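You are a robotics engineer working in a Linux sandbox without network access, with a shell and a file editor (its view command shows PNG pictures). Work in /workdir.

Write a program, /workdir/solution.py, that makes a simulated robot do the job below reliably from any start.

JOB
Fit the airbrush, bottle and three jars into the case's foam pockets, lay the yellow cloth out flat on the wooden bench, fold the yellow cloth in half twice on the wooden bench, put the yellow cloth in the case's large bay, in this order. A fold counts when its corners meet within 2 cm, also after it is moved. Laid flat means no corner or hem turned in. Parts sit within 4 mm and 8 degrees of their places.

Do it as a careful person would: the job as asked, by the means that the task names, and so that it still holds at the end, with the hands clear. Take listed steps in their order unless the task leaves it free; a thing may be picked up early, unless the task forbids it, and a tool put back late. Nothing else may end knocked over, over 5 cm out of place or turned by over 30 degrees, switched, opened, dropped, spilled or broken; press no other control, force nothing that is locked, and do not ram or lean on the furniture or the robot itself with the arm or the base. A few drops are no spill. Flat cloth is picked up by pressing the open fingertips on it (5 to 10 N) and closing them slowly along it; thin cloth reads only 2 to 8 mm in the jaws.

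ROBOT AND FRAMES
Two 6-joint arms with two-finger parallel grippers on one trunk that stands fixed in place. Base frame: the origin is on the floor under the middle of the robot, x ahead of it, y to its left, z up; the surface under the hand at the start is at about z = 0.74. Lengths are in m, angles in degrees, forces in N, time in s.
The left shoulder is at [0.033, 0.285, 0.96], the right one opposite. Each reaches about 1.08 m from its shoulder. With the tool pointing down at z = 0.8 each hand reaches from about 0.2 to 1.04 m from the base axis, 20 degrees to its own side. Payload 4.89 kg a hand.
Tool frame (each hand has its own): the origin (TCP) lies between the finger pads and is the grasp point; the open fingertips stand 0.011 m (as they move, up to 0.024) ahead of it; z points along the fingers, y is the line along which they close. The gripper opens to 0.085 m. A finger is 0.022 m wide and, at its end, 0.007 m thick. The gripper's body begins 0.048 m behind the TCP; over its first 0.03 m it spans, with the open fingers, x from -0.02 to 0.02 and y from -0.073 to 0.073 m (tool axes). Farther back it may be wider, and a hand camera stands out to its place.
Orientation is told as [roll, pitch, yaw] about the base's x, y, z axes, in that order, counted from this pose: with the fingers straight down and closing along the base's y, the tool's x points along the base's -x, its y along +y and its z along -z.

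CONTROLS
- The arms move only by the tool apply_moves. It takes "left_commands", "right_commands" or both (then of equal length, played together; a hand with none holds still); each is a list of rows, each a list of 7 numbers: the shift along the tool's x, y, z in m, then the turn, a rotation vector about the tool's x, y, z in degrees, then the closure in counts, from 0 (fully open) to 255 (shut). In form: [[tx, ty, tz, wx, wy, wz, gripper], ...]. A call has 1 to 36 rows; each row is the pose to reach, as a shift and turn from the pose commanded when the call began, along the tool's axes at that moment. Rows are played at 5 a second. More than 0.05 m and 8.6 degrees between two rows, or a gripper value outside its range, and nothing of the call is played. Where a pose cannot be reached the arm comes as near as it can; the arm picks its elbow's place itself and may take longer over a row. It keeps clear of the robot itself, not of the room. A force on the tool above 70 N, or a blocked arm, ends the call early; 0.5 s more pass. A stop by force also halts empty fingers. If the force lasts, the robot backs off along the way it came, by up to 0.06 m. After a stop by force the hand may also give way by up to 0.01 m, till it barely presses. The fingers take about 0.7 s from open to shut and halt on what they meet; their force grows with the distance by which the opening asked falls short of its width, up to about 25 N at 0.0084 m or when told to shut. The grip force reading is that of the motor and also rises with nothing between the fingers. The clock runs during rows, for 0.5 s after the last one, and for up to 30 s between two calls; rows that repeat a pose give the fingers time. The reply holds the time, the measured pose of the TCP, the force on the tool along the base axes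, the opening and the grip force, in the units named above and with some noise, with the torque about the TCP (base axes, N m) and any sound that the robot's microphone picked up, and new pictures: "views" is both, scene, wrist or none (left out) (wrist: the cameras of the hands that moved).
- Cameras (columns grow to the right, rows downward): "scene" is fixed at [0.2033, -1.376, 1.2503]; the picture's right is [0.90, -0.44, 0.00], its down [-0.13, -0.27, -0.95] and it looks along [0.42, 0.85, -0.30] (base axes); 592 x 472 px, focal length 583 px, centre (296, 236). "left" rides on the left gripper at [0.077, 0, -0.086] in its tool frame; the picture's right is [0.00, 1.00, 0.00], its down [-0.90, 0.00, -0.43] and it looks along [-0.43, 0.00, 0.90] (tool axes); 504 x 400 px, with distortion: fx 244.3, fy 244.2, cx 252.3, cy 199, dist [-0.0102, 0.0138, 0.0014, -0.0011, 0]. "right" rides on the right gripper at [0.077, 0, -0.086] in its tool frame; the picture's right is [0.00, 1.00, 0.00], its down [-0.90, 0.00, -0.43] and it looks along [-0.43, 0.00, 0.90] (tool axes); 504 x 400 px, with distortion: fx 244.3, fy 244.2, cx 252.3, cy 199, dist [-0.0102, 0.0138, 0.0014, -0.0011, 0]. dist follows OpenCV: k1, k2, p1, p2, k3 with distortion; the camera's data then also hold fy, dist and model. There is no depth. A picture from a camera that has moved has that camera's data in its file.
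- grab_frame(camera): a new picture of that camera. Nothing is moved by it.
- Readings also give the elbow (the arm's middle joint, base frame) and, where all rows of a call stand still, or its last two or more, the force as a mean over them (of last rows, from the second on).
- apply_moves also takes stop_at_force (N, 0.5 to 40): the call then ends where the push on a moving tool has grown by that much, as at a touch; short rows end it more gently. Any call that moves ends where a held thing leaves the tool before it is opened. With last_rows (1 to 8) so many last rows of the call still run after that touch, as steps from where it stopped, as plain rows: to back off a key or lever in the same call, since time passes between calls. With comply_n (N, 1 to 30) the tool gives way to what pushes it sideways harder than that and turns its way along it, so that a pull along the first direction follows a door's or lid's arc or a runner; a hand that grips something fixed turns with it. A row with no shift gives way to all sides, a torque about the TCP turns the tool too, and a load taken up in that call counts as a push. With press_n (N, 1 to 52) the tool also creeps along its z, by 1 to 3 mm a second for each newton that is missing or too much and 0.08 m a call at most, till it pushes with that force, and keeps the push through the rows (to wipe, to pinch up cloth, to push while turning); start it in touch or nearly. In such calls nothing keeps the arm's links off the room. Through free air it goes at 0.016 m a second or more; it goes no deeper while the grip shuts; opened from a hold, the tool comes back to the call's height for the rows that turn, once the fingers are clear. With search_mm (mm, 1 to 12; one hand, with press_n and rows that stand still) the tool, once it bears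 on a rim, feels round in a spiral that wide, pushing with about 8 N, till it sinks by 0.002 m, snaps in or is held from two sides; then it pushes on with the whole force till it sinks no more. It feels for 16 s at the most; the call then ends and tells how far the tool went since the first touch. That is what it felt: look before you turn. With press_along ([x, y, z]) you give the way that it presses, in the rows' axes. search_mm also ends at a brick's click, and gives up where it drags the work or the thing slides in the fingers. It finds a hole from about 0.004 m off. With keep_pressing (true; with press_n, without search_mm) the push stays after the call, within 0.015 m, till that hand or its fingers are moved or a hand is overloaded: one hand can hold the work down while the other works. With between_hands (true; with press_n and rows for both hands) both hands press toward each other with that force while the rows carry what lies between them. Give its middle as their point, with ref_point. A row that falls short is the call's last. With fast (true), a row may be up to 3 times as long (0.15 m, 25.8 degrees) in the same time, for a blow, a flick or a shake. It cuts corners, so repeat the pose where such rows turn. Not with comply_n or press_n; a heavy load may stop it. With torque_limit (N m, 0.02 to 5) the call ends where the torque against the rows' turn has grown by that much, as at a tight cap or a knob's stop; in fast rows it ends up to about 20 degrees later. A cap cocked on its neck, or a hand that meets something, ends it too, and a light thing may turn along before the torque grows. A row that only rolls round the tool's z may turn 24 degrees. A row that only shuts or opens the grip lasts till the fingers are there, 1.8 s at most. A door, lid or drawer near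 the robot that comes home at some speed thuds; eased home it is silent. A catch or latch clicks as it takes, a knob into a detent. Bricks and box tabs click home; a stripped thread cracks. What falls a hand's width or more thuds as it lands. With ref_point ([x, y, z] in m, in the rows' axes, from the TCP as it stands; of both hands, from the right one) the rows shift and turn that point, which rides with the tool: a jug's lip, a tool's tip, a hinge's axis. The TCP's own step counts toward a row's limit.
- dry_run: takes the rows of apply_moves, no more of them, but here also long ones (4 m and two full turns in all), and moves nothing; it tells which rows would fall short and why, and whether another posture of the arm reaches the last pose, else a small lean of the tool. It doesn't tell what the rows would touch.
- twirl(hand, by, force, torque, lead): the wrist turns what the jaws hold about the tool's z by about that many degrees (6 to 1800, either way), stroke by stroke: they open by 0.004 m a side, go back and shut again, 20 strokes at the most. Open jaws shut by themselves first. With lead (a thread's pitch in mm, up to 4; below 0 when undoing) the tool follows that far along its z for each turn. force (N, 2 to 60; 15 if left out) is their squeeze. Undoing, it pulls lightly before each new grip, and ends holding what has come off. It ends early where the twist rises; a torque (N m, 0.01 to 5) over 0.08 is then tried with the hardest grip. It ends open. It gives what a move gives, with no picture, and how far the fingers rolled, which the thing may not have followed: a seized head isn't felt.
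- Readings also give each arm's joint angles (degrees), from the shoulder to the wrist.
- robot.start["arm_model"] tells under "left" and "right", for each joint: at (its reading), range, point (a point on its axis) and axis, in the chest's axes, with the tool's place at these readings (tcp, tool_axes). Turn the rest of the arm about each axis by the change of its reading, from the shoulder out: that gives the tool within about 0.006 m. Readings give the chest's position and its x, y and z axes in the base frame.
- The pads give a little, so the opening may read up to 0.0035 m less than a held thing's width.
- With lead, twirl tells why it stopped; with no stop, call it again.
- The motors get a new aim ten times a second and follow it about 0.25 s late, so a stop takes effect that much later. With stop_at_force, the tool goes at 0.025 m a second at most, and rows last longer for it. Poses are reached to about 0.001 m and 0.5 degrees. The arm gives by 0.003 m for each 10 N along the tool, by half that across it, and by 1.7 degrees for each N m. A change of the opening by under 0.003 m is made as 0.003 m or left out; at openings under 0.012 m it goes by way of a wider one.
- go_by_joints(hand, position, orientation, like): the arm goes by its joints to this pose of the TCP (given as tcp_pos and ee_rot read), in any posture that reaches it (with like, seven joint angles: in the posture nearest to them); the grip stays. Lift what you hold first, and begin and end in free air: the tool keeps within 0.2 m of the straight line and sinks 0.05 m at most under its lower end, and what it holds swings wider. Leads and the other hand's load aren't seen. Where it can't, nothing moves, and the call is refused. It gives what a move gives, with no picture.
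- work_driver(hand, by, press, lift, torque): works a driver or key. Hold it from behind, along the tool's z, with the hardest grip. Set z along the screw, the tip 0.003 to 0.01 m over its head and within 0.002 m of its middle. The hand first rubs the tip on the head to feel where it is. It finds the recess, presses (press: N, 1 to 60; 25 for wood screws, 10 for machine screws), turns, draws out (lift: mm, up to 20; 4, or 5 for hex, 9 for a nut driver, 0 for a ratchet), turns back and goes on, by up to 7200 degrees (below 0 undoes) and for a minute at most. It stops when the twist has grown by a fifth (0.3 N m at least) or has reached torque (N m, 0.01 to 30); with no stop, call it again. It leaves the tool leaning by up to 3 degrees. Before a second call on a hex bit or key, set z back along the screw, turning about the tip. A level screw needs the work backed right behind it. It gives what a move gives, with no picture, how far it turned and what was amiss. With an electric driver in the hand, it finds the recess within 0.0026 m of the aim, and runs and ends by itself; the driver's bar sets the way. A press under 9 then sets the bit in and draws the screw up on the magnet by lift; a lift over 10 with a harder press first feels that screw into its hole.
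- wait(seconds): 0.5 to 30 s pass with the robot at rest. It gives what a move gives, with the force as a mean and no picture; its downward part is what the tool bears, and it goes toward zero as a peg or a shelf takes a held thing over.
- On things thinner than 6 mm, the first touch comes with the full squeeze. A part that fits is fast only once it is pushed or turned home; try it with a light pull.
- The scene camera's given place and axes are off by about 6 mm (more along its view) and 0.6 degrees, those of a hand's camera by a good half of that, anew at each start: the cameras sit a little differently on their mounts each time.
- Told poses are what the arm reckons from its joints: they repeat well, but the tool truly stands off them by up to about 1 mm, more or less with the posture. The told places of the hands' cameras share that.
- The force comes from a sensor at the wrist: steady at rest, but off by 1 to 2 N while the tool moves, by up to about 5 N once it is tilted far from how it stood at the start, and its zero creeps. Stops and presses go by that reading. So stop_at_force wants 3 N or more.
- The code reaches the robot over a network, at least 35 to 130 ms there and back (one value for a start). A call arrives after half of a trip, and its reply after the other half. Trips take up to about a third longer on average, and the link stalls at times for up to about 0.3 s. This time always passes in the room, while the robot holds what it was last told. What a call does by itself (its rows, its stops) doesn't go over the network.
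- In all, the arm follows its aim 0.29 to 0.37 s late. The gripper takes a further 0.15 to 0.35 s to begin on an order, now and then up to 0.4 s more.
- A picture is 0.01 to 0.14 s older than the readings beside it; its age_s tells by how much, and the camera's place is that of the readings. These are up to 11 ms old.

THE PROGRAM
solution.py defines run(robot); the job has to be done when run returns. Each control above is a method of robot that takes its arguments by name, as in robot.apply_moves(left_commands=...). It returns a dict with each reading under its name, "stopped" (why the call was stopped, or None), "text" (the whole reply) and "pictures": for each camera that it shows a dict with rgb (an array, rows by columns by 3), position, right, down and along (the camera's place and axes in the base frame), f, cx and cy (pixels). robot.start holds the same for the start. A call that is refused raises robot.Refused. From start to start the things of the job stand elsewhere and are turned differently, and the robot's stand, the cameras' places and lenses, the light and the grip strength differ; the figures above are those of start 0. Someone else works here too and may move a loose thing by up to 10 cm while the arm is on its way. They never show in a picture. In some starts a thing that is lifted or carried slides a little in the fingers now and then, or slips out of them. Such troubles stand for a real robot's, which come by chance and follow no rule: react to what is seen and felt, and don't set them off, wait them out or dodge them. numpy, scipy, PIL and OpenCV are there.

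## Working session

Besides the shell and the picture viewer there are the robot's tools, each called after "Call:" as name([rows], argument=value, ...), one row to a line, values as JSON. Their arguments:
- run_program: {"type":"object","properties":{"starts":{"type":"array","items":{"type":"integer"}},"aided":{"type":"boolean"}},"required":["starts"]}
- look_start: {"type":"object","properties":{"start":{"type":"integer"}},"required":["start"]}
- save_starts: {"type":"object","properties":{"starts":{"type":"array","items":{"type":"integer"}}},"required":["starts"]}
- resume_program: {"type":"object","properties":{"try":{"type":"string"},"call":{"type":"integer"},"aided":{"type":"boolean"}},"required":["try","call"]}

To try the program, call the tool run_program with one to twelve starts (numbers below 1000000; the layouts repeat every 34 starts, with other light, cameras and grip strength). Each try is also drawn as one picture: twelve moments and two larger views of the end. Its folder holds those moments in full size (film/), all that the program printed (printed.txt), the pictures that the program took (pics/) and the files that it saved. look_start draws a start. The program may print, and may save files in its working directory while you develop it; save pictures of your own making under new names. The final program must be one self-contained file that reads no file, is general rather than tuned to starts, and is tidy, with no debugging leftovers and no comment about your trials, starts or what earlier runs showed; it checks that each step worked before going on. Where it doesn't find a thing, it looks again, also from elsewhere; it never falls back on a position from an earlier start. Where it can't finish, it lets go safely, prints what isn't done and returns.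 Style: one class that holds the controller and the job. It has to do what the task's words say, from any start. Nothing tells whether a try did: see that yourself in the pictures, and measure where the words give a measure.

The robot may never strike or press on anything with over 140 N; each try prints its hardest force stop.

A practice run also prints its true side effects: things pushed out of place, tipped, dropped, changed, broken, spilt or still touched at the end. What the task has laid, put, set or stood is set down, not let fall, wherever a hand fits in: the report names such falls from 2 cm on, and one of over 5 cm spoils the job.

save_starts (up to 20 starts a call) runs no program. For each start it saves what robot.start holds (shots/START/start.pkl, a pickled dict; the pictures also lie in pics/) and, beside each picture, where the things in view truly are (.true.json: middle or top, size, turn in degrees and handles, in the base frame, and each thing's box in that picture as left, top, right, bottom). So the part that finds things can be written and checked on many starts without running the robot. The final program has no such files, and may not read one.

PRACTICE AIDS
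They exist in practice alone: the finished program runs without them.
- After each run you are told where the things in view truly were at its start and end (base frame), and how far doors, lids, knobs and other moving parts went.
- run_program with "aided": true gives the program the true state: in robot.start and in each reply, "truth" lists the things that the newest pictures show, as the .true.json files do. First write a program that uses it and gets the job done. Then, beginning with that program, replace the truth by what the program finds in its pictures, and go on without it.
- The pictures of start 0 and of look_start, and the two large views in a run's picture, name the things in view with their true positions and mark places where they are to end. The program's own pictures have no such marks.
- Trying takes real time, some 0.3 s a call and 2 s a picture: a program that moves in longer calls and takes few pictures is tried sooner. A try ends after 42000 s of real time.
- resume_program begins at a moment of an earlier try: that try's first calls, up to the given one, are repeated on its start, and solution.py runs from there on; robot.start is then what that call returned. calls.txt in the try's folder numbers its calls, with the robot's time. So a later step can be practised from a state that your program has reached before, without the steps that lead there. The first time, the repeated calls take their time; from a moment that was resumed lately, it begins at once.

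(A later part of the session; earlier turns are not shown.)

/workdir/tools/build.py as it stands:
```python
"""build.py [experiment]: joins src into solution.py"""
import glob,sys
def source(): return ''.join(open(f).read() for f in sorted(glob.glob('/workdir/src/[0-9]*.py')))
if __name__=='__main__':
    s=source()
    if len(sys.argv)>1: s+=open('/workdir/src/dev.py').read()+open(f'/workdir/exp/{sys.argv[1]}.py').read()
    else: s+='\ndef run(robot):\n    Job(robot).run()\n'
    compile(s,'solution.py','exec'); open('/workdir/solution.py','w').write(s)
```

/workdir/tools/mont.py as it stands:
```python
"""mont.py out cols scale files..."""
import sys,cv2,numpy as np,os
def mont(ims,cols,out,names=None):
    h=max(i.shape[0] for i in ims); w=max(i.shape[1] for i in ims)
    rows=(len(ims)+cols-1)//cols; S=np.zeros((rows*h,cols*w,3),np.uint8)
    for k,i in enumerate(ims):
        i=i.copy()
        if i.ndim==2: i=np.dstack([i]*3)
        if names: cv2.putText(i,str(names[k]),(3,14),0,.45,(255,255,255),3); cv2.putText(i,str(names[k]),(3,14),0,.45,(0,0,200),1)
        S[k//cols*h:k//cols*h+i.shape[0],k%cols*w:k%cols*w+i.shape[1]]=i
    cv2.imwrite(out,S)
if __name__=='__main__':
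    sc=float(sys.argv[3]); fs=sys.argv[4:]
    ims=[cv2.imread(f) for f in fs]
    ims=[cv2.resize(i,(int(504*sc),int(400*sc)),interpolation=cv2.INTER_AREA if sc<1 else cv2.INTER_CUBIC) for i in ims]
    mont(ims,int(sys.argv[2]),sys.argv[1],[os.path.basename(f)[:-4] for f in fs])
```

```bash
cd /workdir && cat src/20_arm.py src/30_motion.py src/40_look.py
```

```text
    # ------------------------------------------------------------------ arm geometry

    def measure_arm(self, hand):
        model = self.robot.start["arm_model"][hand]
        chest = np.array(self.robot.start["chest position"])
        real = [0, 1, 3, 4, 5, 6]
        point = np.array(model["point"])[real] + chest
        axis = np.array(model["axis"])[real]
        tcp, axes = np.array(model["tcp"]) + chest, np.array(model["tool_axes"]).T
        across = unit(axis[1] * [1, 1, 0])
        ahead = np.cross(across, UP)
        in_plane = lambda v: np.hypot(v @ ahead, v[2])
        arm = Record(base=point[0], side=float((point[4] - point[0]) @ across),
                     upper=in_plane(point[2] - point[1]), fore=in_plane(point[3] - point[2]),
                     wrist=abs((point[5] - point[4]) @ axis[4]), hand=float((tcp - point[4]) @ axes[:, 2]),
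                     limits=np.array(model["range"])[real], zero=np.zeros(6),
                     sign=np.sign([axis[0][2], 1, 1, axis[3] @ across, axis[4] @ ahead, axis[5] @ axes[:, 2]]))
        self.arms[hand] = arm
        arm.zero = np.array(model["at"])[real] - self.posture(hand, tcp, axes, wrapped=False).joints

    def posture(self, hand, p, R, wrapped=True):
        """Elbow-up joint angles and link ends for a tool pose; None where it is out of reach."""
        arm = self.arms[hand]
        z = R[:, 2]
        centre = p - arm.hand * z
        span = norm((centre - arm.base)[:2])
        if span < abs(arm.side) + 0.08:
            return None
        swing = heading(centre - arm.base) - np.degrees(np.arcsin(arm.side / span))
        ahead, across = toward(swing), toward(swing + 90)
        link = unit(np.cross(z, across))
        wrist = centre - arm.wrist * link - arm.side * across
        out, rise = (wrist - arm.base) @ ahead, wrist[2] - arm.base[2]
        cos_bend = (out ** 2 + rise ** 2 - arm.upper ** 2 - arm.fore ** 2) / (2 * arm.upper * arm.fore)
        if abs(cos_bend) > 1:
            return None
        bend = np.arccos(cos_bend)
        lift = np.arctan2(rise, out) + np.arctan2(arm.fore * np.sin(bend), arm.upper + arm.fore * cos_bend)
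        elbow = arm.base + arm.upper * (np.cos(lift) * ahead + np.sin(lift) * UP)
        dip = angle_about(across, ahead, link) + np.degrees(lift - bend)
        joints = arm.zero + arm.sign * [swing, -np.degrees(lift), np.degrees(bend), dip,
                                        angle_about(link, np.cross(across, link), z),
                                        angle_about(z, link, -R[:, 0])]
        if wrapped:
            middle = arm.limits.mean(axis=1)
            joints = middle + wrap(joints - middle)
        return Record(joints=joints, elbow=elbow, wrist=wrist, knuckle=centre - arm.wrist * link, centre=centre,
                      across=across, link=link)

    def outline(self, hand, p, R, margin=4.0):
        """The arm at a pose as balls (x, y, z, radius), from the shoulder out; None where the pose is awkward."""
        arm, q = self.arms[hand], self.posture(hand, p, R)
        if q is None or np.any(q.joints < arm.limits[:, 0] + margin) or np.any(q.joints > arm.limits[:, 1] - margin):
            return None
        if q.joints[2] < 2 + 3 * margin or abs(q.joints[4] - 90) > 72:
            return None
        side, z = arm.side * q.across, R[:, 2]
        links = [(arm.base + side, q.elbow + side, 0.06, 5), (q.elbow, q.wrist, 0.055, 7),
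                 (q.wrist, q.knuckle, 0.05, 3), (q.knuckle - 0.015 * q.link, q.centre, 0.048, 3),
                 (q.centre - 0.015 * z, p - 0.09 * z, 0.047, 5)]
        balls = [np.c_[np.linspace(a, b, count), np.full(count, radius)] for a, b, radius, count in links]
        return np.vstack(balls + [np.c_[p + HAND_BALLS[:, :3] @ R.T, HAND_BALLS[:, 3]]])

    def room(self, hand, p, R, margin=4.0):
        """Clearance of the arm from the bench, what stands on it, the walls and the robot; -1 if out of reach."""
        balls = self.outline(hand, p, R, margin)
        if balls is None:
            return -1.0
        x, y, z, radius = balls[8:-3].T
        gaps = [z - self.top, np.maximum(x - 0.17, z - 0.9), self.bench.left - y, self.bench.far - x]
        gaps += [np.hypot(np.maximum(outside(box, balls[8:-3]), 0), np.maximum(z - box.top, 0)) for box in self.boxes.values()]
        upper_arm, wrist = balls[:4], balls[15:]
        return float(min(np.min(np.array(gaps) - radius), gap_between(upper_arm, wrist)))

    def apart(self, poses):
        """Clearance between the two arms; a hand that isn't named stays where it is."""
        balls = [self.outline(hand, *poses.get(hand, self.pose(hand)), margin=-2.0) for hand in HANDS]
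        return -1.0 if balls[0] is None or balls[1] is None else gap_between(*balls)

    def within_arms(self, poses):
        """The poses, shifted toward the robot or away from it by as little as it takes to give the arms room."""
        tries = ({hand: (p + [shift, 0, 0], R) for hand, (p, R) in poses.items()} for shift in sorted(np.arange(-0.2, 0.1, 0.02), key=abs))
        return next((moved for moved in tries if min(self.room(hand, *moved[hand]) for hand in moved) > 0.005), poses)

    def leeway(self, rows):
        """The least clearance of any kind along planned rows; -1 where a wrist would have to unwind."""
        total = len(next(iter(rows.values())))
        least, rolls = 1.0, None
        for k in sorted({*range(0, total, 1 + total // 12), total - 1}):
            poses = {hand: rows[hand][k] for hand in rows}
            least = min(least, self.apart(poses), *(self.room(hand, *poses[hand], margin=2.0) for hand in poses))
            if least <= -1:
                break
            before, rolls = rolls, np.array([self.posture(hand, *poses[hand]).joints[5] for hand in poses])
            if before is not None and np.abs(rolls - before).max() > 180:
                return -1.0
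        return least

    # ------------------------------------------------------------------ motion

    def pose(self, hand):
        return np.array(self.reading[hand + "_tcp_pos"], float), tool(*self.reading[hand + "_ee_rot"])

    def opening(self, hand):
        return float(self.reading[hand + "_gripper_width"])

    def force(self, hand):
        return np.array(self.reading[hand + "_ft_force"], float)

    def between(self, hand, start, end):
        """The straight way from one pose to another, rolling the wrist the way that its range allows."""
        (p0, R0), (p1, R1) = start, end
        local = R0.T @ R1
        axis = np.cross(UP, local[:, 2])
        swing = unit(axis) * np.degrees(np.arctan2(norm(axis), local[2, 2]))
        twist = heading((Rotation.from_rotvec(-swing, degrees=True).as_matrix() @ local)[:, 0])
        place = lambda t, roll: (p0 + t * (p1 - p0),
                                 R0 @ Rotation.from_rotvec(t * swing, degrees=True).as_matrix() @ turn(UP, t * roll))
        postures = [self.posture(hand, *place(t, twist)) for t in np.linspace(0, 1, 9)]
        rolls = np.array([q.joints[5] for q in postures if q is not None])
        if len(rolls) > 1:
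            extra = (rolls[-1] - rolls[0]) - wrap(np.diff(rolls)).sum()
            twist += 360.0 * round(extra / 360.0) * self.arms[hand].sign[5]
        return (lambda t: place(t, twist)), norm(p1 - p0), norm(swing), abs(twist)

    def plan(self, targets, speed, turn_speed=38.0):
        """Poses, row by row, that take the hands through their waypoints together, easing in and out."""
        legs = {}
        for hand, points in targets.items():
            points = [self.pose(hand)] + list(points)
            legs[hand] = [self.between(hand, a, b) for a, b in zip(points, points[1:])]
        count = max(len(leg) for leg in legs.values())
        lasts = [max(max(leg[k][1] / speed, np.hypot(leg[k][2], leg[k][3]) / turn_speed, 1e-4)
                     for leg in legs.values() if k < len(leg)) for k in range(count)]
        ends = np.concatenate([[0], np.cumsum(lasts)])
        steps = int(np.ceil(ends[-1] * 5))
        pace = np.array([0.5] + [1.0] * (steps - 1) + [0.5, 0.15]) if steps > 1 else np.array([0.8, 0.2])
        rows = {hand: [] for hand in targets}
        for moment in np.cumsum(pace) / pace.sum() * ends[-1]:
            k = int(min(np.searchsorted(ends, moment, side="right") - 1, count - 1))
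            for hand, leg in legs.items():
                rows[hand].append(leg[k][0](min((moment - ends[k]) / lasts[k], 1.0)) if k < len(leg) else leg[-1][0](1.0))
        return rows

    def play(self, poses, closures=None, **options):
        """Plays rows of absolute poses; True where all of them were played."""
        total = len(next(iter(poses.values())))
        calls = int(np.ceil(total / 36))
        origin = {hand: self.pose(hand) for hand in poses}
        for chunk in np.array_split(np.arange(total), calls):
            commands = {}
            for hand, rows in poses.items():
                p0, R0 = origin[hand]
                grips = (closures or {}).get(hand) or [self.closure[hand]] * total
                commands[hand + "_commands"] = [
                    [*map(float, R0.T @ (rows[k][0] - p0)),
                     *map(float, Rotation.from_matrix(R0.T @ rows[k][1]).as_rotvec(degrees=True)), int(grips[k])]
                    for k in chunk]
                origin[hand] = rows[chunk[-1]]
                self.closure[hand] = int(grips[chunk[-1]])
            reply = self.robot.apply_moves(**commands, **options)
            self.reading.update(reply)
            if reply["stopped"] or "out of reach" in reply["text"]:
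                return False
        return True

    def move(self, targets, speed=0.22, opening=None, turn_speed=38.0, **options):
        """Takes each hand in targets through its list of poses; the jaws go to the opening on the way."""
        if opening is not None:
            for hand in targets:
                self.closure[hand] = self.counts(opening)
        return self.play(self.plan(targets, speed, turn_speed), **options)

    def hurry(self, targets, **options):
        """A brisk move, for empty hands in free air."""
        return self.move(targets, speed=0.38, turn_speed=70.0, fast=True, **options)

    def travel(self, goals, brisk=False, **options):
        """Takes the hands to their goals by the first of a few ways that keeps clear of everything."""
        raised = lambda pose, z: (at_height(pose[0], max(pose[0][2], self.top + z)), pose[1])
        ways = [[{hand: [goal] for hand, goal in goals.items()}]]
        for z in (0.18, 0.3):
            ways.append([{hand: [raised(self.pose(hand), z), raised(goal, z), goal] for hand, goal in goals.items()}])
        ways.append([{hand: [raised(self.pose(hand), 0.18), self.park(hand), raised(goal, 0.18), goal]
                      for hand, goal in goals.items()}])
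        best = None
        for way in ways:
            least = self.leeway(self.plan(way[0], 0.22))
            if best is None or least > best[0] + 0.003:
                best = (least, way[0])
            if least > 0.012:
                break
        return self.hurry(best[1], **options) if brisk else self.move(best[1], **options)

    def park(self, hand):
        x, y, yaw = {"left": (0.42, 0.42, -45), "right": (0.4, -0.56, 20)}[hand]
        return np.array([x, y, self.top + 0.28]), tool(yaw=yaw)

    @staticmethod
    def side(hand):
        return 1 if hand == "left" else -1

    def idle(self):
        return [hand for hand in HANDS if hand != self.holding]

    def others_parked(self, poses):
        """The poses, and the parking place for an idle hand that has none."""
        return {**{hand: self.park(hand) for hand in self.idle()}, **poses}

    def come(self, poses, opening):
        """Brings empty hands to their poses from above."""
        self.rise(self.idle())
        self.closure.update({hand: self.counts(opening) for hand in poses})
        over = {hand: (at_height(p, max(p[2], self.top + CLEAR_HEIGHT)), R) for hand, (p, R) in poses.items()}
        self.travel(self.others_parked(over), brisk=True)
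        if any(over[hand][0][2] > poses[hand][0][2] + 0.001 for hand in poses):
            self.move({hand: [pose] for hand, pose in poses.items()}, speed=0.09)

    def rise(self, hands):
        """Takes hands straight up, till they are clear of all that is on the bench."""
        low = [hand for hand in hands if self.pose(hand)[0][2] < self.top + CLEAR_HEIGHT - 0.005]
        if low:
            self.move({hand: [(at_height(self.pose(hand)[0], self.top + CLEAR_HEIGHT), self.pose(hand)[1])] for hand in low}, speed=0.15)

    def go(self, hand, p=None, R=None, **options):
        here, axes = self.pose(hand)
        return self.move({hand: [(here if p is None else np.asarray(p, float), axes if R is None else R)]}, **options)

    def shift(self, hands, by, **options):
        return self.move({hand: [(self.pose(hand)[0] + by, self.pose(hand)[1])] for hand in hands}, **options)

    @staticmethod
    def counts(opening):
        return int(round(np.clip(255 * (1 - opening / FULL_OPENING), 0, 255)))

    def jaws(self, hands, opening, rows=1, **options):
        """Takes the jaws to an opening, over so many rows."""
        closures = {hand: [round(c) for c in np.linspace(self.closure[hand], self.counts(opening), rows + 1)[1:]]
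                    for hand in hands}
        return self.play({hand: [self.pose(hand)] * rows for hand in hands}, closures, **options)

    def put_down(self):
        """Sets down whatever the hands hold, where they are, and takes them clear."""
        hands = [hand for hand in HANDS if self.closure[hand] == 255 and self.opening(hand) > HOLDS_CLOTH]
        down_to = lambda z: {hand: [(at_height(self.pose(hand)[0], min(self.pose(hand)[0][2], self.top + z)), self.pose(hand)[1])] for hand in hands}
        if hands:
            self.move(down_to(0.17), speed=0.12)
            self.move(down_to(FINGER_REACH + 0.004), speed=0.025, stop_at_force=5)
            self.jaws(hands, max(map(self.opening, hands)) + 0.025, rows=3)
        self.holding = None
        self.rise(HANDS)

    def rest(self, seconds=0.5):
        self.reading.update(self.robot.wait(seconds=seconds))

    # ------------------------------------------------------------------ looking

    def look(self, camera):
        """A new view, with the camera's place corrected and the robot marked as hiding what is behind it."""
        self.rest()
        view = remounted(as_view(self.robot.grab_frame(camera=camera)["pictures"][camera]), self.mount[camera])
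        round_one = np.vstack([RING[::3], 0.7 * (RING[::3] + UP), 0.7 * (RING[::3] - UP), UP, -UP])
        for hand in HANDS:
            p, R = self.pose(hand)
            hide(view, [p + body @ R.T for body in gripper_bodies(self.opening(hand))])
            balls = self.outline(hand, p, R, margin=-2.0)
            if hand != camera and balls is not None:
                hide(view, [ball[:3] + 1.15 * ball[3] * round_one for ball in balls[:-3]])
        return add_colours(view, self.wood[camera]) if camera in self.wood else view

    def sweep(self, stops, height):
        """Views from both hands' cameras; each stop gives how far ahead they stand and how far to the side each does."""
        self.rise(HANDS)
        views = []
        for x, *sides in stops:
            self.travel({hand: (np.array([x, min(y, self.bench.left - 0.16), self.top + height]), tool()) for hand, y in zip(HANDS, sides)},
                        brisk=True, opening=FULL_OPENING)
            views += [self.look(hand) for hand in HANDS]
        return views

    def calibrate(self):
        """Finds how the hands' cameras sit on their mounts, and how they show the wood."""
        told = [in_tool_axes(as_view(self.robot.start["pictures"][hand]), self.pose(hand)) for hand in HANDS]
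        views = self.sweep(SURVEY_STOPS[:0:-1], SURVEY_HEIGHT)
        for k, hand in enumerate(HANDS):
            self.mount[hand] = mount_error([told[k]] + [Record(**{**vars(told[k]), "rgb": view.rgb}) for view in views[k::2]])[0]
            self.wood[hand] = wood_colour(views[k::2], self.top)
        self.wood["scene"] = wood_colour([self.look("scene")], self.top)

    def survey(self):
        """Maps the bench and the larger things on it; gives the views."""
        views = self.sweep(SURVEY_STOPS, SURVEY_HEIGHT)
        self.bench = find_bench(views, self.top)
        grid = self.bench.grid
        wood = np.nan_to_num(from_above(views, lambda view: tinted(view, "wood"), self.top, grid)) > 0.55
        self.bench.bare = MAP_STEP * ndimage.distance_transform_edt(np.pad(closed(wood, 1), 1))[1:-1, 1:-1]
        self.heap = find_heap(views, yellow, self.top, 0.075, grid)
        found = {"board": find_board(views, self.top, grid),
                 "shirt": find_heap(views, lambda view: tinted(view, "teal"), self.top, 0.07, grid)}
        self.boxes.update({name: box for name, box in found.items() if box})
        self.cloth_at = at_height(self.heap.middle, self.top) if self.heap else None
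        guess = spot_case(views, self.top, grid)
        if guess is not None:
            self.note_case(views, guess, (6, 4, 2, 2))
        self.homes = {**{name: box.middle for name, box in self.boxes.items()}, **self.homes}
        return views

    def note_case(self, views, guess, *tries):
        """Measures the case's place, given a guess; False where the views don't show it there."""
        (x, y, yaw), share = max((fit_case(views, self.top, guess, reaches) for reaches in tries), key=lambda fit: fit[1])
        if share > CASE_SHARE:
            self.case = np.array([x, y, self.top]), turn(UP, yaw)
            self.boxes["case"] = box_at((x, y), yaw, CASE_SIZE, self.top + CASE_SIZE[2])
        return share > CASE_SHARE

    def check_case(self, views, covering=()):
        """Measures the case anew in close views, leaving out what parts cover."""
        views = [Record(**{**vars(view), "seen": view.seen.copy()}) for view in views]
        for view in views:
            hide(view, [body for part in [*covering, *self.packed_parts()] for body in part_bodies(part)])
        return self.note_case(views, [*self.case[0][:2], heading(self.case[1][:, 0])], (3, 2, 2), (6, 3, 2), (12, 6, 3, 2))

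    def over(self, point, height, aheads, unlike=()):
        """The idle hand that looks at a point best, and its poses for that, with the fingers so far beyond the point.

        The camera is kept off the sides from which it has looked already."""
        best = None
        for lean, hand, yaw in itertools.product((0, 14, 26), self.idle(), range(-180, 180, 30)):
            frame = at_height(point, self.top), turn(np.cross(UP, [0.3, 0, 0] - at_height(point, 0)), lean)
            poses = [placed(frame, ((height - self.top + 0.001 * lean) * UP + ahead * toward(yaw), tool(yaw=yaw))) for ahead in aheads]
            gap = min(min(self.room(hand, *pose), self.apart(self.others_parked({hand: pose}))) for pose in poses)
            merit = (min(gap, 0.015) - 3e-4 * lean - 0.004 * norm(point - self.arms[hand].base)
                     - 1e-5 * degrees_between(poses[0][1][:, 0], self.pose(hand)[1][:, 0])
                     - 0.006 * sum(degrees_between(poses[0][1][:, 0], side) < 75 for side in unlike))
            if best is None or merit > best[0]:
                best = (merit, gap, hand, poses)
        if best[1] < 0:
            raise Trouble("a place is out of the cameras' reach")
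        return best[2:]

    def close_up(self, point, height):
        hand, poses = self.over(point, height, (0.06, -0.04))
        self.come({hand: poses[0]}, FULL_OPENING)
        views = [self.look(hand)]
        self.move({hand: poses[1:]}, speed=0.12)
        return views + [self.look(hand)]

    def see_cloth(self, height=0.41, looks=3):
        """The cloth's outline, from as many views as it takes to show all of it."""
        views, sides = [], []
        for _ in range(looks):
            hand, (pose,) = self.over(self.cloth_at, self.top + height, (-0.01,), sides)
            self.come({hand: pose}, FULL_OPENING)
            views.append(self.look(hand))
            sides.append(pose[1][:, 0])
            shape = cloth_shape(views, self.ground(self.cloth_at, -0.004) + 0.002, self.cloth_at)
            if shape is None or shape.sure.mean() < 0.1:
                self.cloth_at = None
                raise Trouble("the cloth isn't where it was")
            self.cloth_at = at_height(shape.middle, self.top)
            if shape.sure.all():
                break
        return shape
```

```bash
cd /workdir && cat src/60_space.py src/06_colour.py src/05_camera.py; cat /tmp/s.py tools/shapes.py; ls tools runs | head -120
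```

```text
    # ------------------------------------------------------------------ room on the bench

    def free(self, points, lowest=0.0, edge=True):
        """Level distance of points from the bench's ends and from all that stands higher than so much on it."""
        x, y = points[..., 0], points[..., 1]
        gaps = [self.bench.far - x, self.bench.left - y, y - self.bench.right] + [x - self.bench.near] * edge
        return np.min(gaps + [outside(box, points) for box in self.boxes.values() if box.top > self.top + lowest], axis=0)

    def free_map(self, lowest=0.0, edge=True):
        """The same as free, as a function that is quick for very many points."""
        table = self.free(np.moveaxis(np.mgrid[0:1.3:0.003, -0.9:0.9:0.003], 0, -1), lowest, edge)
        return lambda points: table[tuple(np.moveaxis(np.clip(np.rint((points[..., :2] + [0, 0.9]) / 0.003), 0, np.array(table.shape) - 1).astype(int), -1, 0))]

    def bench_grid(self, step):
        x, y = np.mgrid[max(self.bench.near, 0.3):1.0:step, -0.45:0.55:step]
        return np.column_stack([x.ravel(), y.ravel(), np.full(x.size, self.top)])

    def within_reach(self, hand, points, nearest=0.33, farthest=0.88):
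        span = np.linalg.norm((points - self.arms[hand].base)[..., :2], axis=-1)
        return (span > nearest) & (span < farthest)

    def note_packed(self):
        self.boxes.update({index: part_box(self.place_of(index)) for index in self.packed})

    def push(self, name, away):
        """Slides the board or the case a little, square to its sides; the case is pushed from within its bay."""
        box = self.boxes[name]
        axes = turn(UP, box.yaw)
        side = int(np.argmax(np.abs(away @ axes)))
        way = axes[:, side] * np.sign(away @ axes[:, side])
        distance = min(MOST_PUSH - norm(box.middle - self.homes[name]), box.middle[1] - box.half @ np.abs(axes[1, :2]) - self.bench.right)
        if name == "case":
            wall = axes @ BAY_MIDDLE @ way + BAY_SIZE[side] / 2
        else:
            wall = -box.half[side]
        opening = 0.04 if name == "case" else 0.075
        for hand in sorted(HANDS, key=lambda hand: norm(box.middle - self.arms[hand].base)):
            for grips in self.grip_choices({hand: (box.middle + (wall - 0.021) * way, np.cross(UP, way))}, opening, level=False):
                p, R = lifted(grips[hand], 0.0025)
                if distance > 0.008 and self.room(hand, p + (0.01 + distance) * way, R) > -0.02:
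                    self.come({hand: (p + 0.03 * UP, R)}, opening)
                    self.go(hand, p, speed=0.025, stop_at_force=6)
                    start = self.pose(hand)[0]
                    self.shift([hand], (0.01 + distance) * way, speed=0.02, stop_at_force=25)
                    box.middle = box.middle + max((self.pose(hand)[0] - start) @ way - 0.01, 0) * way
                    self.shift([hand], -0.01 * way, speed=0.05)
                    self.rise([hand])
                    return

    def make_room(self):
        """Widens the space between the board and the case, where the cloth wouldn't lie free in it."""
        self.note_packed()
        grips = self.abreast(np.array([0.55, 0.0, self.top + 0.3]), CLOTH_SIDE - 2 * SIDE_IN)
        for name, other, wanted in (("board", "case", 0.025), ("case", "board", 0.015)):
            lay = self.plan_lay([(grips, 0), (grips, 180)], oblong(0.27, CLOTH_SIDE, CLOTH_SIDE), 0.27)
            if "board" in self.boxes and (lay is None or lay.gap < wanted):
                self.push(name, self.boxes[name].middle - self.boxes[other].middle)
                self.case = at_height(self.boxes["case"].middle, self.top), self.case[1]
                self.survey()
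                self.note_packed()

def tints(view):
    """A view's red and blue tints and its brightness."""
    soft = cv2.GaussianBlur(view.rgb.astype(np.float32), (0, 0), 0.8) + 2
    return np.log(soft[..., 0] / soft[..., 1]), np.log(soft[..., 2] / soft[..., 1]), soft[..., 1]


def wood_colour(views, top):
    """The commonest colour in the middle of the bench, as one camera's views show it."""
    points = np.mgrid[0.47:1.0:0.005, -0.35:0.52:0.005, top:top + 1].reshape(3, -1).T
    found = []
    for view in views:
        pixels = project(view, points)
        found.append(np.column_stack([sample(image, pixels[sample(view.seen, pixels) > 0.99]) for image in tints(view)]))
    found = np.vstack(found)
    found = found[found[:, 2] > 0.6 * np.percentile(found[:, 2], 85)]
    like = lambda colour: (np.abs(found[:, :2] - colour[:2]) < [0.06, 0.1]).all(axis=1)
    return np.median(found[max(map(like, found[::1 + len(found) // 60]), key=np.sum)], axis=0)


def add_colours(view, wood):
    """Gives a view its brightness and its red and blue tints, all counted from those of the wood."""
    red, blue, light = tints(view)
    view.red, view.blue = red - wood[0], blue - wood[1]
    woody = tinted(view, "wood") > 0.7
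    view.exposure = float(np.median(light[woody])) if woody.sum() > 5000 else wood[2]
    view.light = light / view.exposure
    return view


def tinted(view, name):
    """How well each pixel has a tint, from 0 to 1."""
    red, blue, red_spread, blue_spread = {
        "wood": (0, 0, 0.08, 0.15), "grey": (-0.14, 0.27, 0.12, 0.17), "blue": (-0.7, 0.73, 0.38, 0.32),
        "red": (1.3, 0.05, 0.75, 0.4), "orange": (0.48, -0.5, 0.27, 0.42), "case": (-0.3, 0.47, 0.16, 0.16),
        "teal": (-0.62, 0.3, 0.33, 0.15)}[name]
    return np.exp(-(((view.red - red) / red_spread) ** 2 + ((view.blue - blue) / blue_spread) ** 2) ** 2)


def hide(view, bodies):
    """Marks what convex bodies, each given by its corners, cover in a view."""
    cover = np.zeros(view.seen.shape, np.uint8)
    for corners in bodies:
        if np.min((corners - view.origin) @ view.axes[:, 2]) > 0.01:
            cv2.fillConvexPoly(cover, cv2.convexHull(np.clip(project(view, corners), -3000, 3000).astype(np.int32)), 1)
    view.seen &= cover == 0


def gripper_bodies(opening):
    """The gripper as convex bodies in tool axes, a little larger than it is."""
    half, ahead = max(opening, 0) / 2, finger_reach(opening)
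    block = lambda x, ys, zs: np.array(list(itertools.product((-x, x), ys, zs)))
    pad = block(0.0125, (half - 0.0015, half + 0.0145), (ahead - 0.04, ahead + 0.0015))
    link = np.vstack([block(0.021, (half + 0.002, half + 0.034), (ahead - 0.05, ahead - 0.042)), block(0.021, (0.004, 0.05), (-0.068,))])
    palm = np.vstack([block(0.013, (-0.016, 0.016), (-0.048,)), block(0.03, (-0.03, 0.03), (-0.066,))])
    return [palm] + [body * [1, side, 1] for body in (pad, link) for side in (1, -1)]


def finger_points(opening):
    """Points spread over the fingers and their links, in tool axes."""
    sections = [(0, 0.011, 0.007), (0.012, 0.011, 0.009), (0.025, 0.011, 0.013), (0.036, 0.011, 0.016), (0.046, 0.019, 0.03), (0.06, 0.019, 0.033)]
    return np.array([(x, side * (opening / 2 + y), finger_reach(opening) - back) for back, wide, thick in sections
                     for x in (-wide, 0, wide) for y in (0, thick / 2, thick) for side in (1, -1)])


def disc(radius):
    return cv2.getStructuringElement(cv2.MORPH_ELLIPSE, (2 * radius + 1, 2 * radius + 1))


def opened(mask, radius):
    return cv2.morphologyEx(mask.astype(np.uint8), cv2.MORPH_OPEN, disc(radius)) > 0


def closed(mask, radius):
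    return cv2.morphologyEx(mask.astype(np.uint8), cv2.MORPH_CLOSE, disc(radius)) > 0


def grown(mask, radius):
    return cv2.dilate(mask.astype(np.uint8), disc(radius)) > 0


def patches(mask, least):
    """The mask's connected patches of at least so many pixels, the largest first."""
    count, labels, stats, _ = cv2.connectedComponentsWithStats(mask.astype(np.uint8))
    order = sorted(range(1, count), key=lambda k: -stats[k, cv2.CC_STAT_AREA])
    return [labels == k for k in order if stats[k, cv2.CC_STAT_AREA] >= least]


def sample(image, pixels, outside=0.0):
    """The image's values at pixel positions of any shape."""
    pixels = np.asarray(pixels)
    return ndimage.map_coordinates(np.asarray(image, np.float32), [pixels[..., 1], pixels[..., 0]], order=1, cval=outside)


def yellow(view):
    """Mask of the yellow cloth."""
    hue = (view.red > -0.2) & (view.red < 0.1 - 0.2 * view.blue) & (view.red < 0.26)
    sure = opened(hue & (view.blue < -0.45) & (view.light > 0.25), 2)
    likely = opened(hue & (view.blue < -0.24) & (view.light > 0.06), 1)
    mask = np.zeros_like(likely)
    for patch in patches(likely, 40):
        if (patch & sure).sum() > 0.1 * patch.sum():
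            mask |= patch
    return ndimage.binary_fill_holes(closed(mask, 3))


def project(view, points):
    """Pixels of points given in the base frame."""
    q = (np.asarray(points, float) - view.origin) @ view.axes
    depth = np.maximum(q[..., 2], 1e-3)
    x, y = np.clip(q[..., 0] / depth, -3, 3), np.clip(q[..., 1] / depth, -3, 3)
    k1, k2, p1, p2, k3 = view.dist
    r2 = x * x + y * y
    gain = 1 + r2 * (k1 + r2 * (k2 + r2 * k3))
    return np.stack([view.fx * (x * gain + 2 * p1 * x * y + p2 * (r2 + 2 * x * x)) + view.cx,
                     view.fy * (y * gain + p1 * (r2 + 2 * y * y) + 2 * p2 * x * y) + view.cy], axis=-1)


def rays(view, pixels):
    """Unit directions, in the base frame, that pixels look along."""
    pixels = np.asarray(pixels, float)
    matrix = np.array([[view.fx, 0, view.cx], [0, view.fy, view.cy], [0, 0, 1]])
    flat = cv2.undistortPoints(pixels.reshape(-1, 1, 2), matrix, view.dist).reshape(-1, 2)
    d = np.c_[flat, np.ones(len(flat))] @ view.axes.T
    return (d / np.linalg.norm(d, axis=1, keepdims=True)).reshape(pixels.shape[:-1] + (3,))


def on_plane(view, pixels, z):
    d = rays(view, pixels)
    return view.origin + d * ((z - view.origin[2]) / np.minimum(d[..., 2:], -1e-3))


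def meet(origins, directions):
    """The point nearest to several rays, and its mean distance from them."""
    across = [np.eye(3) - np.outer(d, d) for d in directions]
    point = np.linalg.lstsq(np.vstack(across), np.concatenate([a @ o for a, o in zip(across, origins)]), rcond=None)[0]
    return point, float(np.mean([norm(a @ (point - o)) for a, o in zip(across, origins)]))


def as_view(picture):
    axes = np.column_stack([picture["right"], picture["down"], picture["along"]])
    return Record(rgb=np.ascontiguousarray(picture["rgb"]), origin=np.array(picture["position"], float),
                  axes=Rotation.from_matrix(axes).as_matrix(), fx=picture["f"], fy=picture.get("fy", picture["f"]),
                  cx=picture["cx"], cy=picture["cy"], dist=np.array(picture.get("dist", np.zeros(5)), float),
                  seen=np.ones(picture["rgb"].shape[:2], bool))


exec(open('/workdir/tools/shapes.py').read())
rows=[]
for s,i,V,sh,C,op in seen_shapes('013',(1,3,4,5,6,7,9,10,11,12,14,15)):
    if sh.area<.66*.33**2 : continue
    T=tips(sh); out=[]
    for a,b in itertools.combinations(T,2):
        d=norm(a.p-b.p)
        if not(.24<d<.38 and 45<degrees_between(a.out,b.out)<135): continue
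        line=unit(b.p-a.p); inw=np.cross(UP,line); inw*=np.sign(inw@(sh.middle-a.p))
        q=sh.rim-a.p; sel=(q@line>.01)&(q@line<d-.01)&(q@inw<.07); bow=np.abs(q[sel]@inw).max()
        u,w=np.mgrid[.008:d-.008:.003,.006:.07:.003]; G=a.p+u[...,None]*line+w[...,None]*inw
        br=np.log(from_above(V,lambda v:v.light,.742,G)); br=ndimage.gaussian_filter(br,[2,.6]); g=np.abs(np.diff(br,axis=1)); ruf=np.nanmean(np.nanmax(g[:,:12],axis=1))
        err=[np.linalg.norm(C[:,:2]-t.p[:2],axis=1).min() for t in (a,b)]
        rows.append((s,i,d,a.angle,b.angle,a.flaw,b.flaw,bow,ruf,*err,op))
pickle.dump(np.array(rows),open('/tmp/rows.pkl','wb'))
exec(open('/workdir/tools/lib.py').read())
import re
def seen_shapes(run,starts):
    for s in starts:
        L=log(f'{run}_start{s}')
        for i in [int(m) for m in re.findall(r'^SHAPE (\d+)',open(f'/workdir/runs/{run}_start{s}/dev.txt').read(),re.M)]:
            k=i
            while 'see_cloth' in L[k-1]['tag'] and L[k]['call']-L[k-1]['call']<6 and i-k<2: k-=1
            V=[lview(e) for e in L[k:i+1]]; c=true(L[i],'yellow cloth')[0]; C=np.array(c['own_corners'])
            sh=cloth_shape(V,.742,np.array(c['centre'])); yield s,i,V,sh,C,c['lies_open']
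runs:
003_start0
004_start12
004_start16
005_start10
005_start12
005_start14
005_start16
005_start18
005_start20
005_start39
005_start5
006_start1
006_start12
006_start14
006_start16
006_start18
006_start20
006_start5
006_start8
007_start12
007_start16
007_start39
007_start46
007_start5
007_start50
008_start114
008_start12
008_start148
008_start38
008_start46
008_start6
008_start80
009_start0
009_start1
009_start10
009_start11
009_start2
009_start3
009_start4
009_start5
009_start6
009_start7
009_start8
009_start9
010_start0
010_start1
010_start2
010_start3
010_start5
010_start7
011_start0
011_start1
011_start13
011_start17
011_start2
011_start8
013_start1
013_start10
013_start11
013_start12
013_start14
013_start15
013_start3
013_start4
013_start5
013_start6
013_start7
013_start9

tools:
build.py
dry.py
dry2.py
ed.py
fake.py
lib.py
mont.py
shapes.py
sheet.py
show.sh
story.sh
t_cal.py
t_case.py
t_close.py
t_fing.py
t_ik.py
t_insp.py
t_pinch.py
t_plan.py
t_seq.py
t_shape.py
t_space.py
t_survey.py
t_wall.py
```

```bash
cd /workdir && cat tools/t_seq.py tools/lib.py; rm -f v/a.png; N=8 RES=.0019 python3 tools/t_seq.py 013 5 6 7 9 12
```

```text
"""t_seq.py run start... : top views of all see_cloth looks"""
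exec(open('/workdir/tools/lib.py').read())
import re
run=sys.argv[1]; ims=[]; N=int(os.environ.get('N',8)); F=int(os.environ.get('F',1)); res=float(os.environ.get('RES',.002))
for s in sys.argv[2:]:
    L=log(f'{run}_start{s}'); idx=[int(m) for m in re.findall(r'^SHAPE (\d+)',open(f'/workdir/runs/{run}_start{s}/dev.txt').read(),re.M)][F:F+N]
    row=[]
    for i in idx:
        e=L[i]; c=true(e,'yellow cloth')[0]; C=np.array(c['own_corners']); mid=(C.mean(0)+c['centre'])/2
        im=topview(e,mid,.225,res); cv2.putText(im,f'{s}:{i}',(2,12),0,.4,(0,0,0),1); row.append(im)
    row+=[np.zeros_like(row[0])]*(N-len(row)); ims.append(np.hstack(row))
cv2.imwrite('/workdir/v/a.png',np.vstack(ims))
import pickle,json,sys,glob,os
sys.path.insert(0,'/workdir/tools')
from mont import mont
import build
exec(build.source())
class Pic(dict):
    def __missing__(s,k):
        if k!='rgb': raise KeyError(k)
        return np.ascontiguousarray(cv2.imread(s['file'])[...,::-1])
def log(run):
    d=f'/workdir/runs/{run}'
    if os.path.exists(d+'/log.pkl'): return woods(pickle.load(open(d+'/log.pkl','rb')))
    f=open(d+'/log2.pkl','rb'); L=[]
    try:
        while 1: L.append(pickle.load(f))
    except EOFError: pass
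    files=sorted((x for x in glob.glob(d+'/pics/*.png') if not os.path.basename(x).startswith('000_')),key=lambda x:int(os.path.basename(x).split('_')[0]))
    for e,x in zip(L,files): e['pic']=Pic(e['pic'],file=x); assert e['cam'] in os.path.basename(x)
    L=L[:len(files)]
    W={e['cam']:e['wood'] for e in L if e['wood'] is not None}
    for e in L:
        if e['wood'] is None: e['wood']=W.get(e['cam'])
    return L
def bgr(v,sc=1):
    im=np.ascontiguousarray(v.rgb[...,::-1]); return im if sc==1 else cv2.resize(im,None,fx=sc,fy=sc,interpolation=cv2.INTER_AREA if sc<1 else cv2.INTER_CUBIC)
def true(e,name): return [o for o in (e['truth'] or []) if o['name']==name]
def corners_on(e,sc=1):
    v=as_view(e['pic']); im=bgr(v,sc); c=true(e,'yellow cloth')
    if c:
        for k,p in enumerate(project(v,c[0]['own_corners'])*sc):
            cv2.circle(im,tuple(map(int,p)),4,(0,0,255),1); cv2.putText(im,str(k),(int(p[0])+5,int(p[1])),0,.4,(255,0,0),1)
    return im
def topview(e,mid,half=.22,res=.001,z=.742,mark=True):
    v=as_view(e['pic']); n=int(2*half/res); u=(np.arange(n)-n/2)*res
    P=np.stack(np.broadcast_arrays(mid[0]-u[:,None],mid[1]-u[None,:],z),-1); px=project(v,P).astype(np.float32)
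    im=cv2.remap(bgr(v),px[...,0],px[...,1],cv2.INTER_CUBIC); c=true(e,'yellow cloth')
    if c and mark:
        for k,p in enumerate(c[0]['own_corners']):
            q=(int(n/2-(p[1]-mid[1])/res),int(n/2-(p[0]-mid[0])/res)); cv2.circle(im,q,3,(0,0,255),1); cv2.putText(im,f'{k}:{round((p[2]-.74)*1000)}',(q[0]+4,q[1]-3),0,.35,(255,0,0),1)
    return im
def cloth_top(e,half=.22,res=.0012): return topview(e,true(e,'yellow cloth')[0]['centre'],half,res)
def rect(v,mid,yaw,hx,hy,res,z):
    """top view in a frame: x right, y up"""
    x=np.arange(-hx,hx,res); y=np.arange(hy,-hy,-res); X,Y=np.meshgrid(x,y)
    P=at_height(mid,z)+X[...,None]*toward(yaw)+Y[...,None]*toward(yaw+90); px=project(v,P).astype(np.float32)
    return cv2.remap(bgr(v),px[...,0],px[...,1],cv2.INTER_CUBIC)
def gamma(im,g=.6): return (255*(im/255.)**g).astype(np.uint8)

def rpose(r,h): return np.array(r[h+'_tcp_pos']),tool(*r[h+'_ee_rot'])
def mounts(s):
    f=f'/workdir/v/mount{s}.pkl'
    if not os.path.exists(f):
        st=pickle.load(open(f'/workdir/shots/{s}/start.pkl','rb')); M={'scene':np.zeros(6)}
        for h in HANDS:
            v=in_tool_axes(as_view(st['pictures'][h]),rpose(st,h)); V=[v]
            if s<12: V+=[Record(**{**vars(v),'rgb':e['pic']['rgb']}) for e in log(f'009_start{s}') if e['cam']==h and e['tag']=='survey']
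            M[h],q=mount_error(V); M[h+'q']=q
        pickle.dump(M,open(f,'wb'))
    return pickle.load(open(f,'rb'))
def things(s): return json.load(open(f'/workdir/shots/{s}/pics/000_scene.true.json'))['things']
def cview(e,s):
    v=add_colours(remounted(as_view(e['pic']),mounts(s%34)[e['cam']] if s<24 else np.zeros(6)),e['wood']); h=e['cam']
    if h!='scene':
        p,R=rpose(e['reading'],h); hide(v,[p+b@R.T for b in gripper_bodies(e['reading'][h+'_gripper_width'])])
    return v
def draw_part(im,v,part,col=(0,255,0),sc=1):
    for c,(P,W) in part_outline(part.kind,part.R.T@(v.origin-part.p)).items():
        for p in (project(v,part.p+P@part.R.T)+.5)*sc-.5: cv2.circle(im,tuple(np.round(np.clip(p,-9,3000)).astype(int).tolist()),0,col,-1)
_add=add_colours
def add_colours(v,wood=None): return _add(v,wood if wood is not None else wood_colour([v],.74))
def woods(L):
    W={}
    for h in HANDS+('scene',):
        V=[e for e in L if e['cam']==h and ('survey' in e['tag'] or 'calib' in e['tag'] or h=='scene')][:3] or [e for e in L if e['cam']==h and e['reading'][h+'_tcp_pos'][2]>1.0][:3]
        if not V: continue
        vs=[as_view(e['pic']) for e in V]
        for v,e in zip(vs,V):
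            if h!='scene': p,R=rpose(e['reading'],h); hide(v,[p+b@R.T for b in gripper_bodies(e['reading'][h+'_gripper_width'])])
        W[h]=wood_colour(vs,.74)
    for e in L: e['wood']=W.get(e['cam'])
    return L
def lview(e):
    v=add_colours(remounted(as_view(e['pic']),e.get('mount',np.zeros(6))),e['wood']); h=e['cam']
    if h!='scene':
        p,R=rpose(e['reading'],h); hide(v,[p+b@R.T for b in gripper_bodies(e['reading'][h+'_gripper_width'])])
    return v
def crop(im,c,w,h):
    im=cv2.copyMakeBorder(im,h,h,w,w,cv2.BORDER_CONSTANT); c=np.clip(np.round(c).astype(int),0,[im.shape[1]-2*w,im.shape[0]-2*h]); return im[c[1]+h//2:c[1]+h//2+h,c[0]+w//2:c[0]+w//2+w]
mm=lambda v:np.round(1000*np.asarray(v,float),1)
def true_part(kind,o):
    c=np.array(o['centre']); return Record(kind=kind,p=c-kind.length/2*UP,R=np.eye(3))
```

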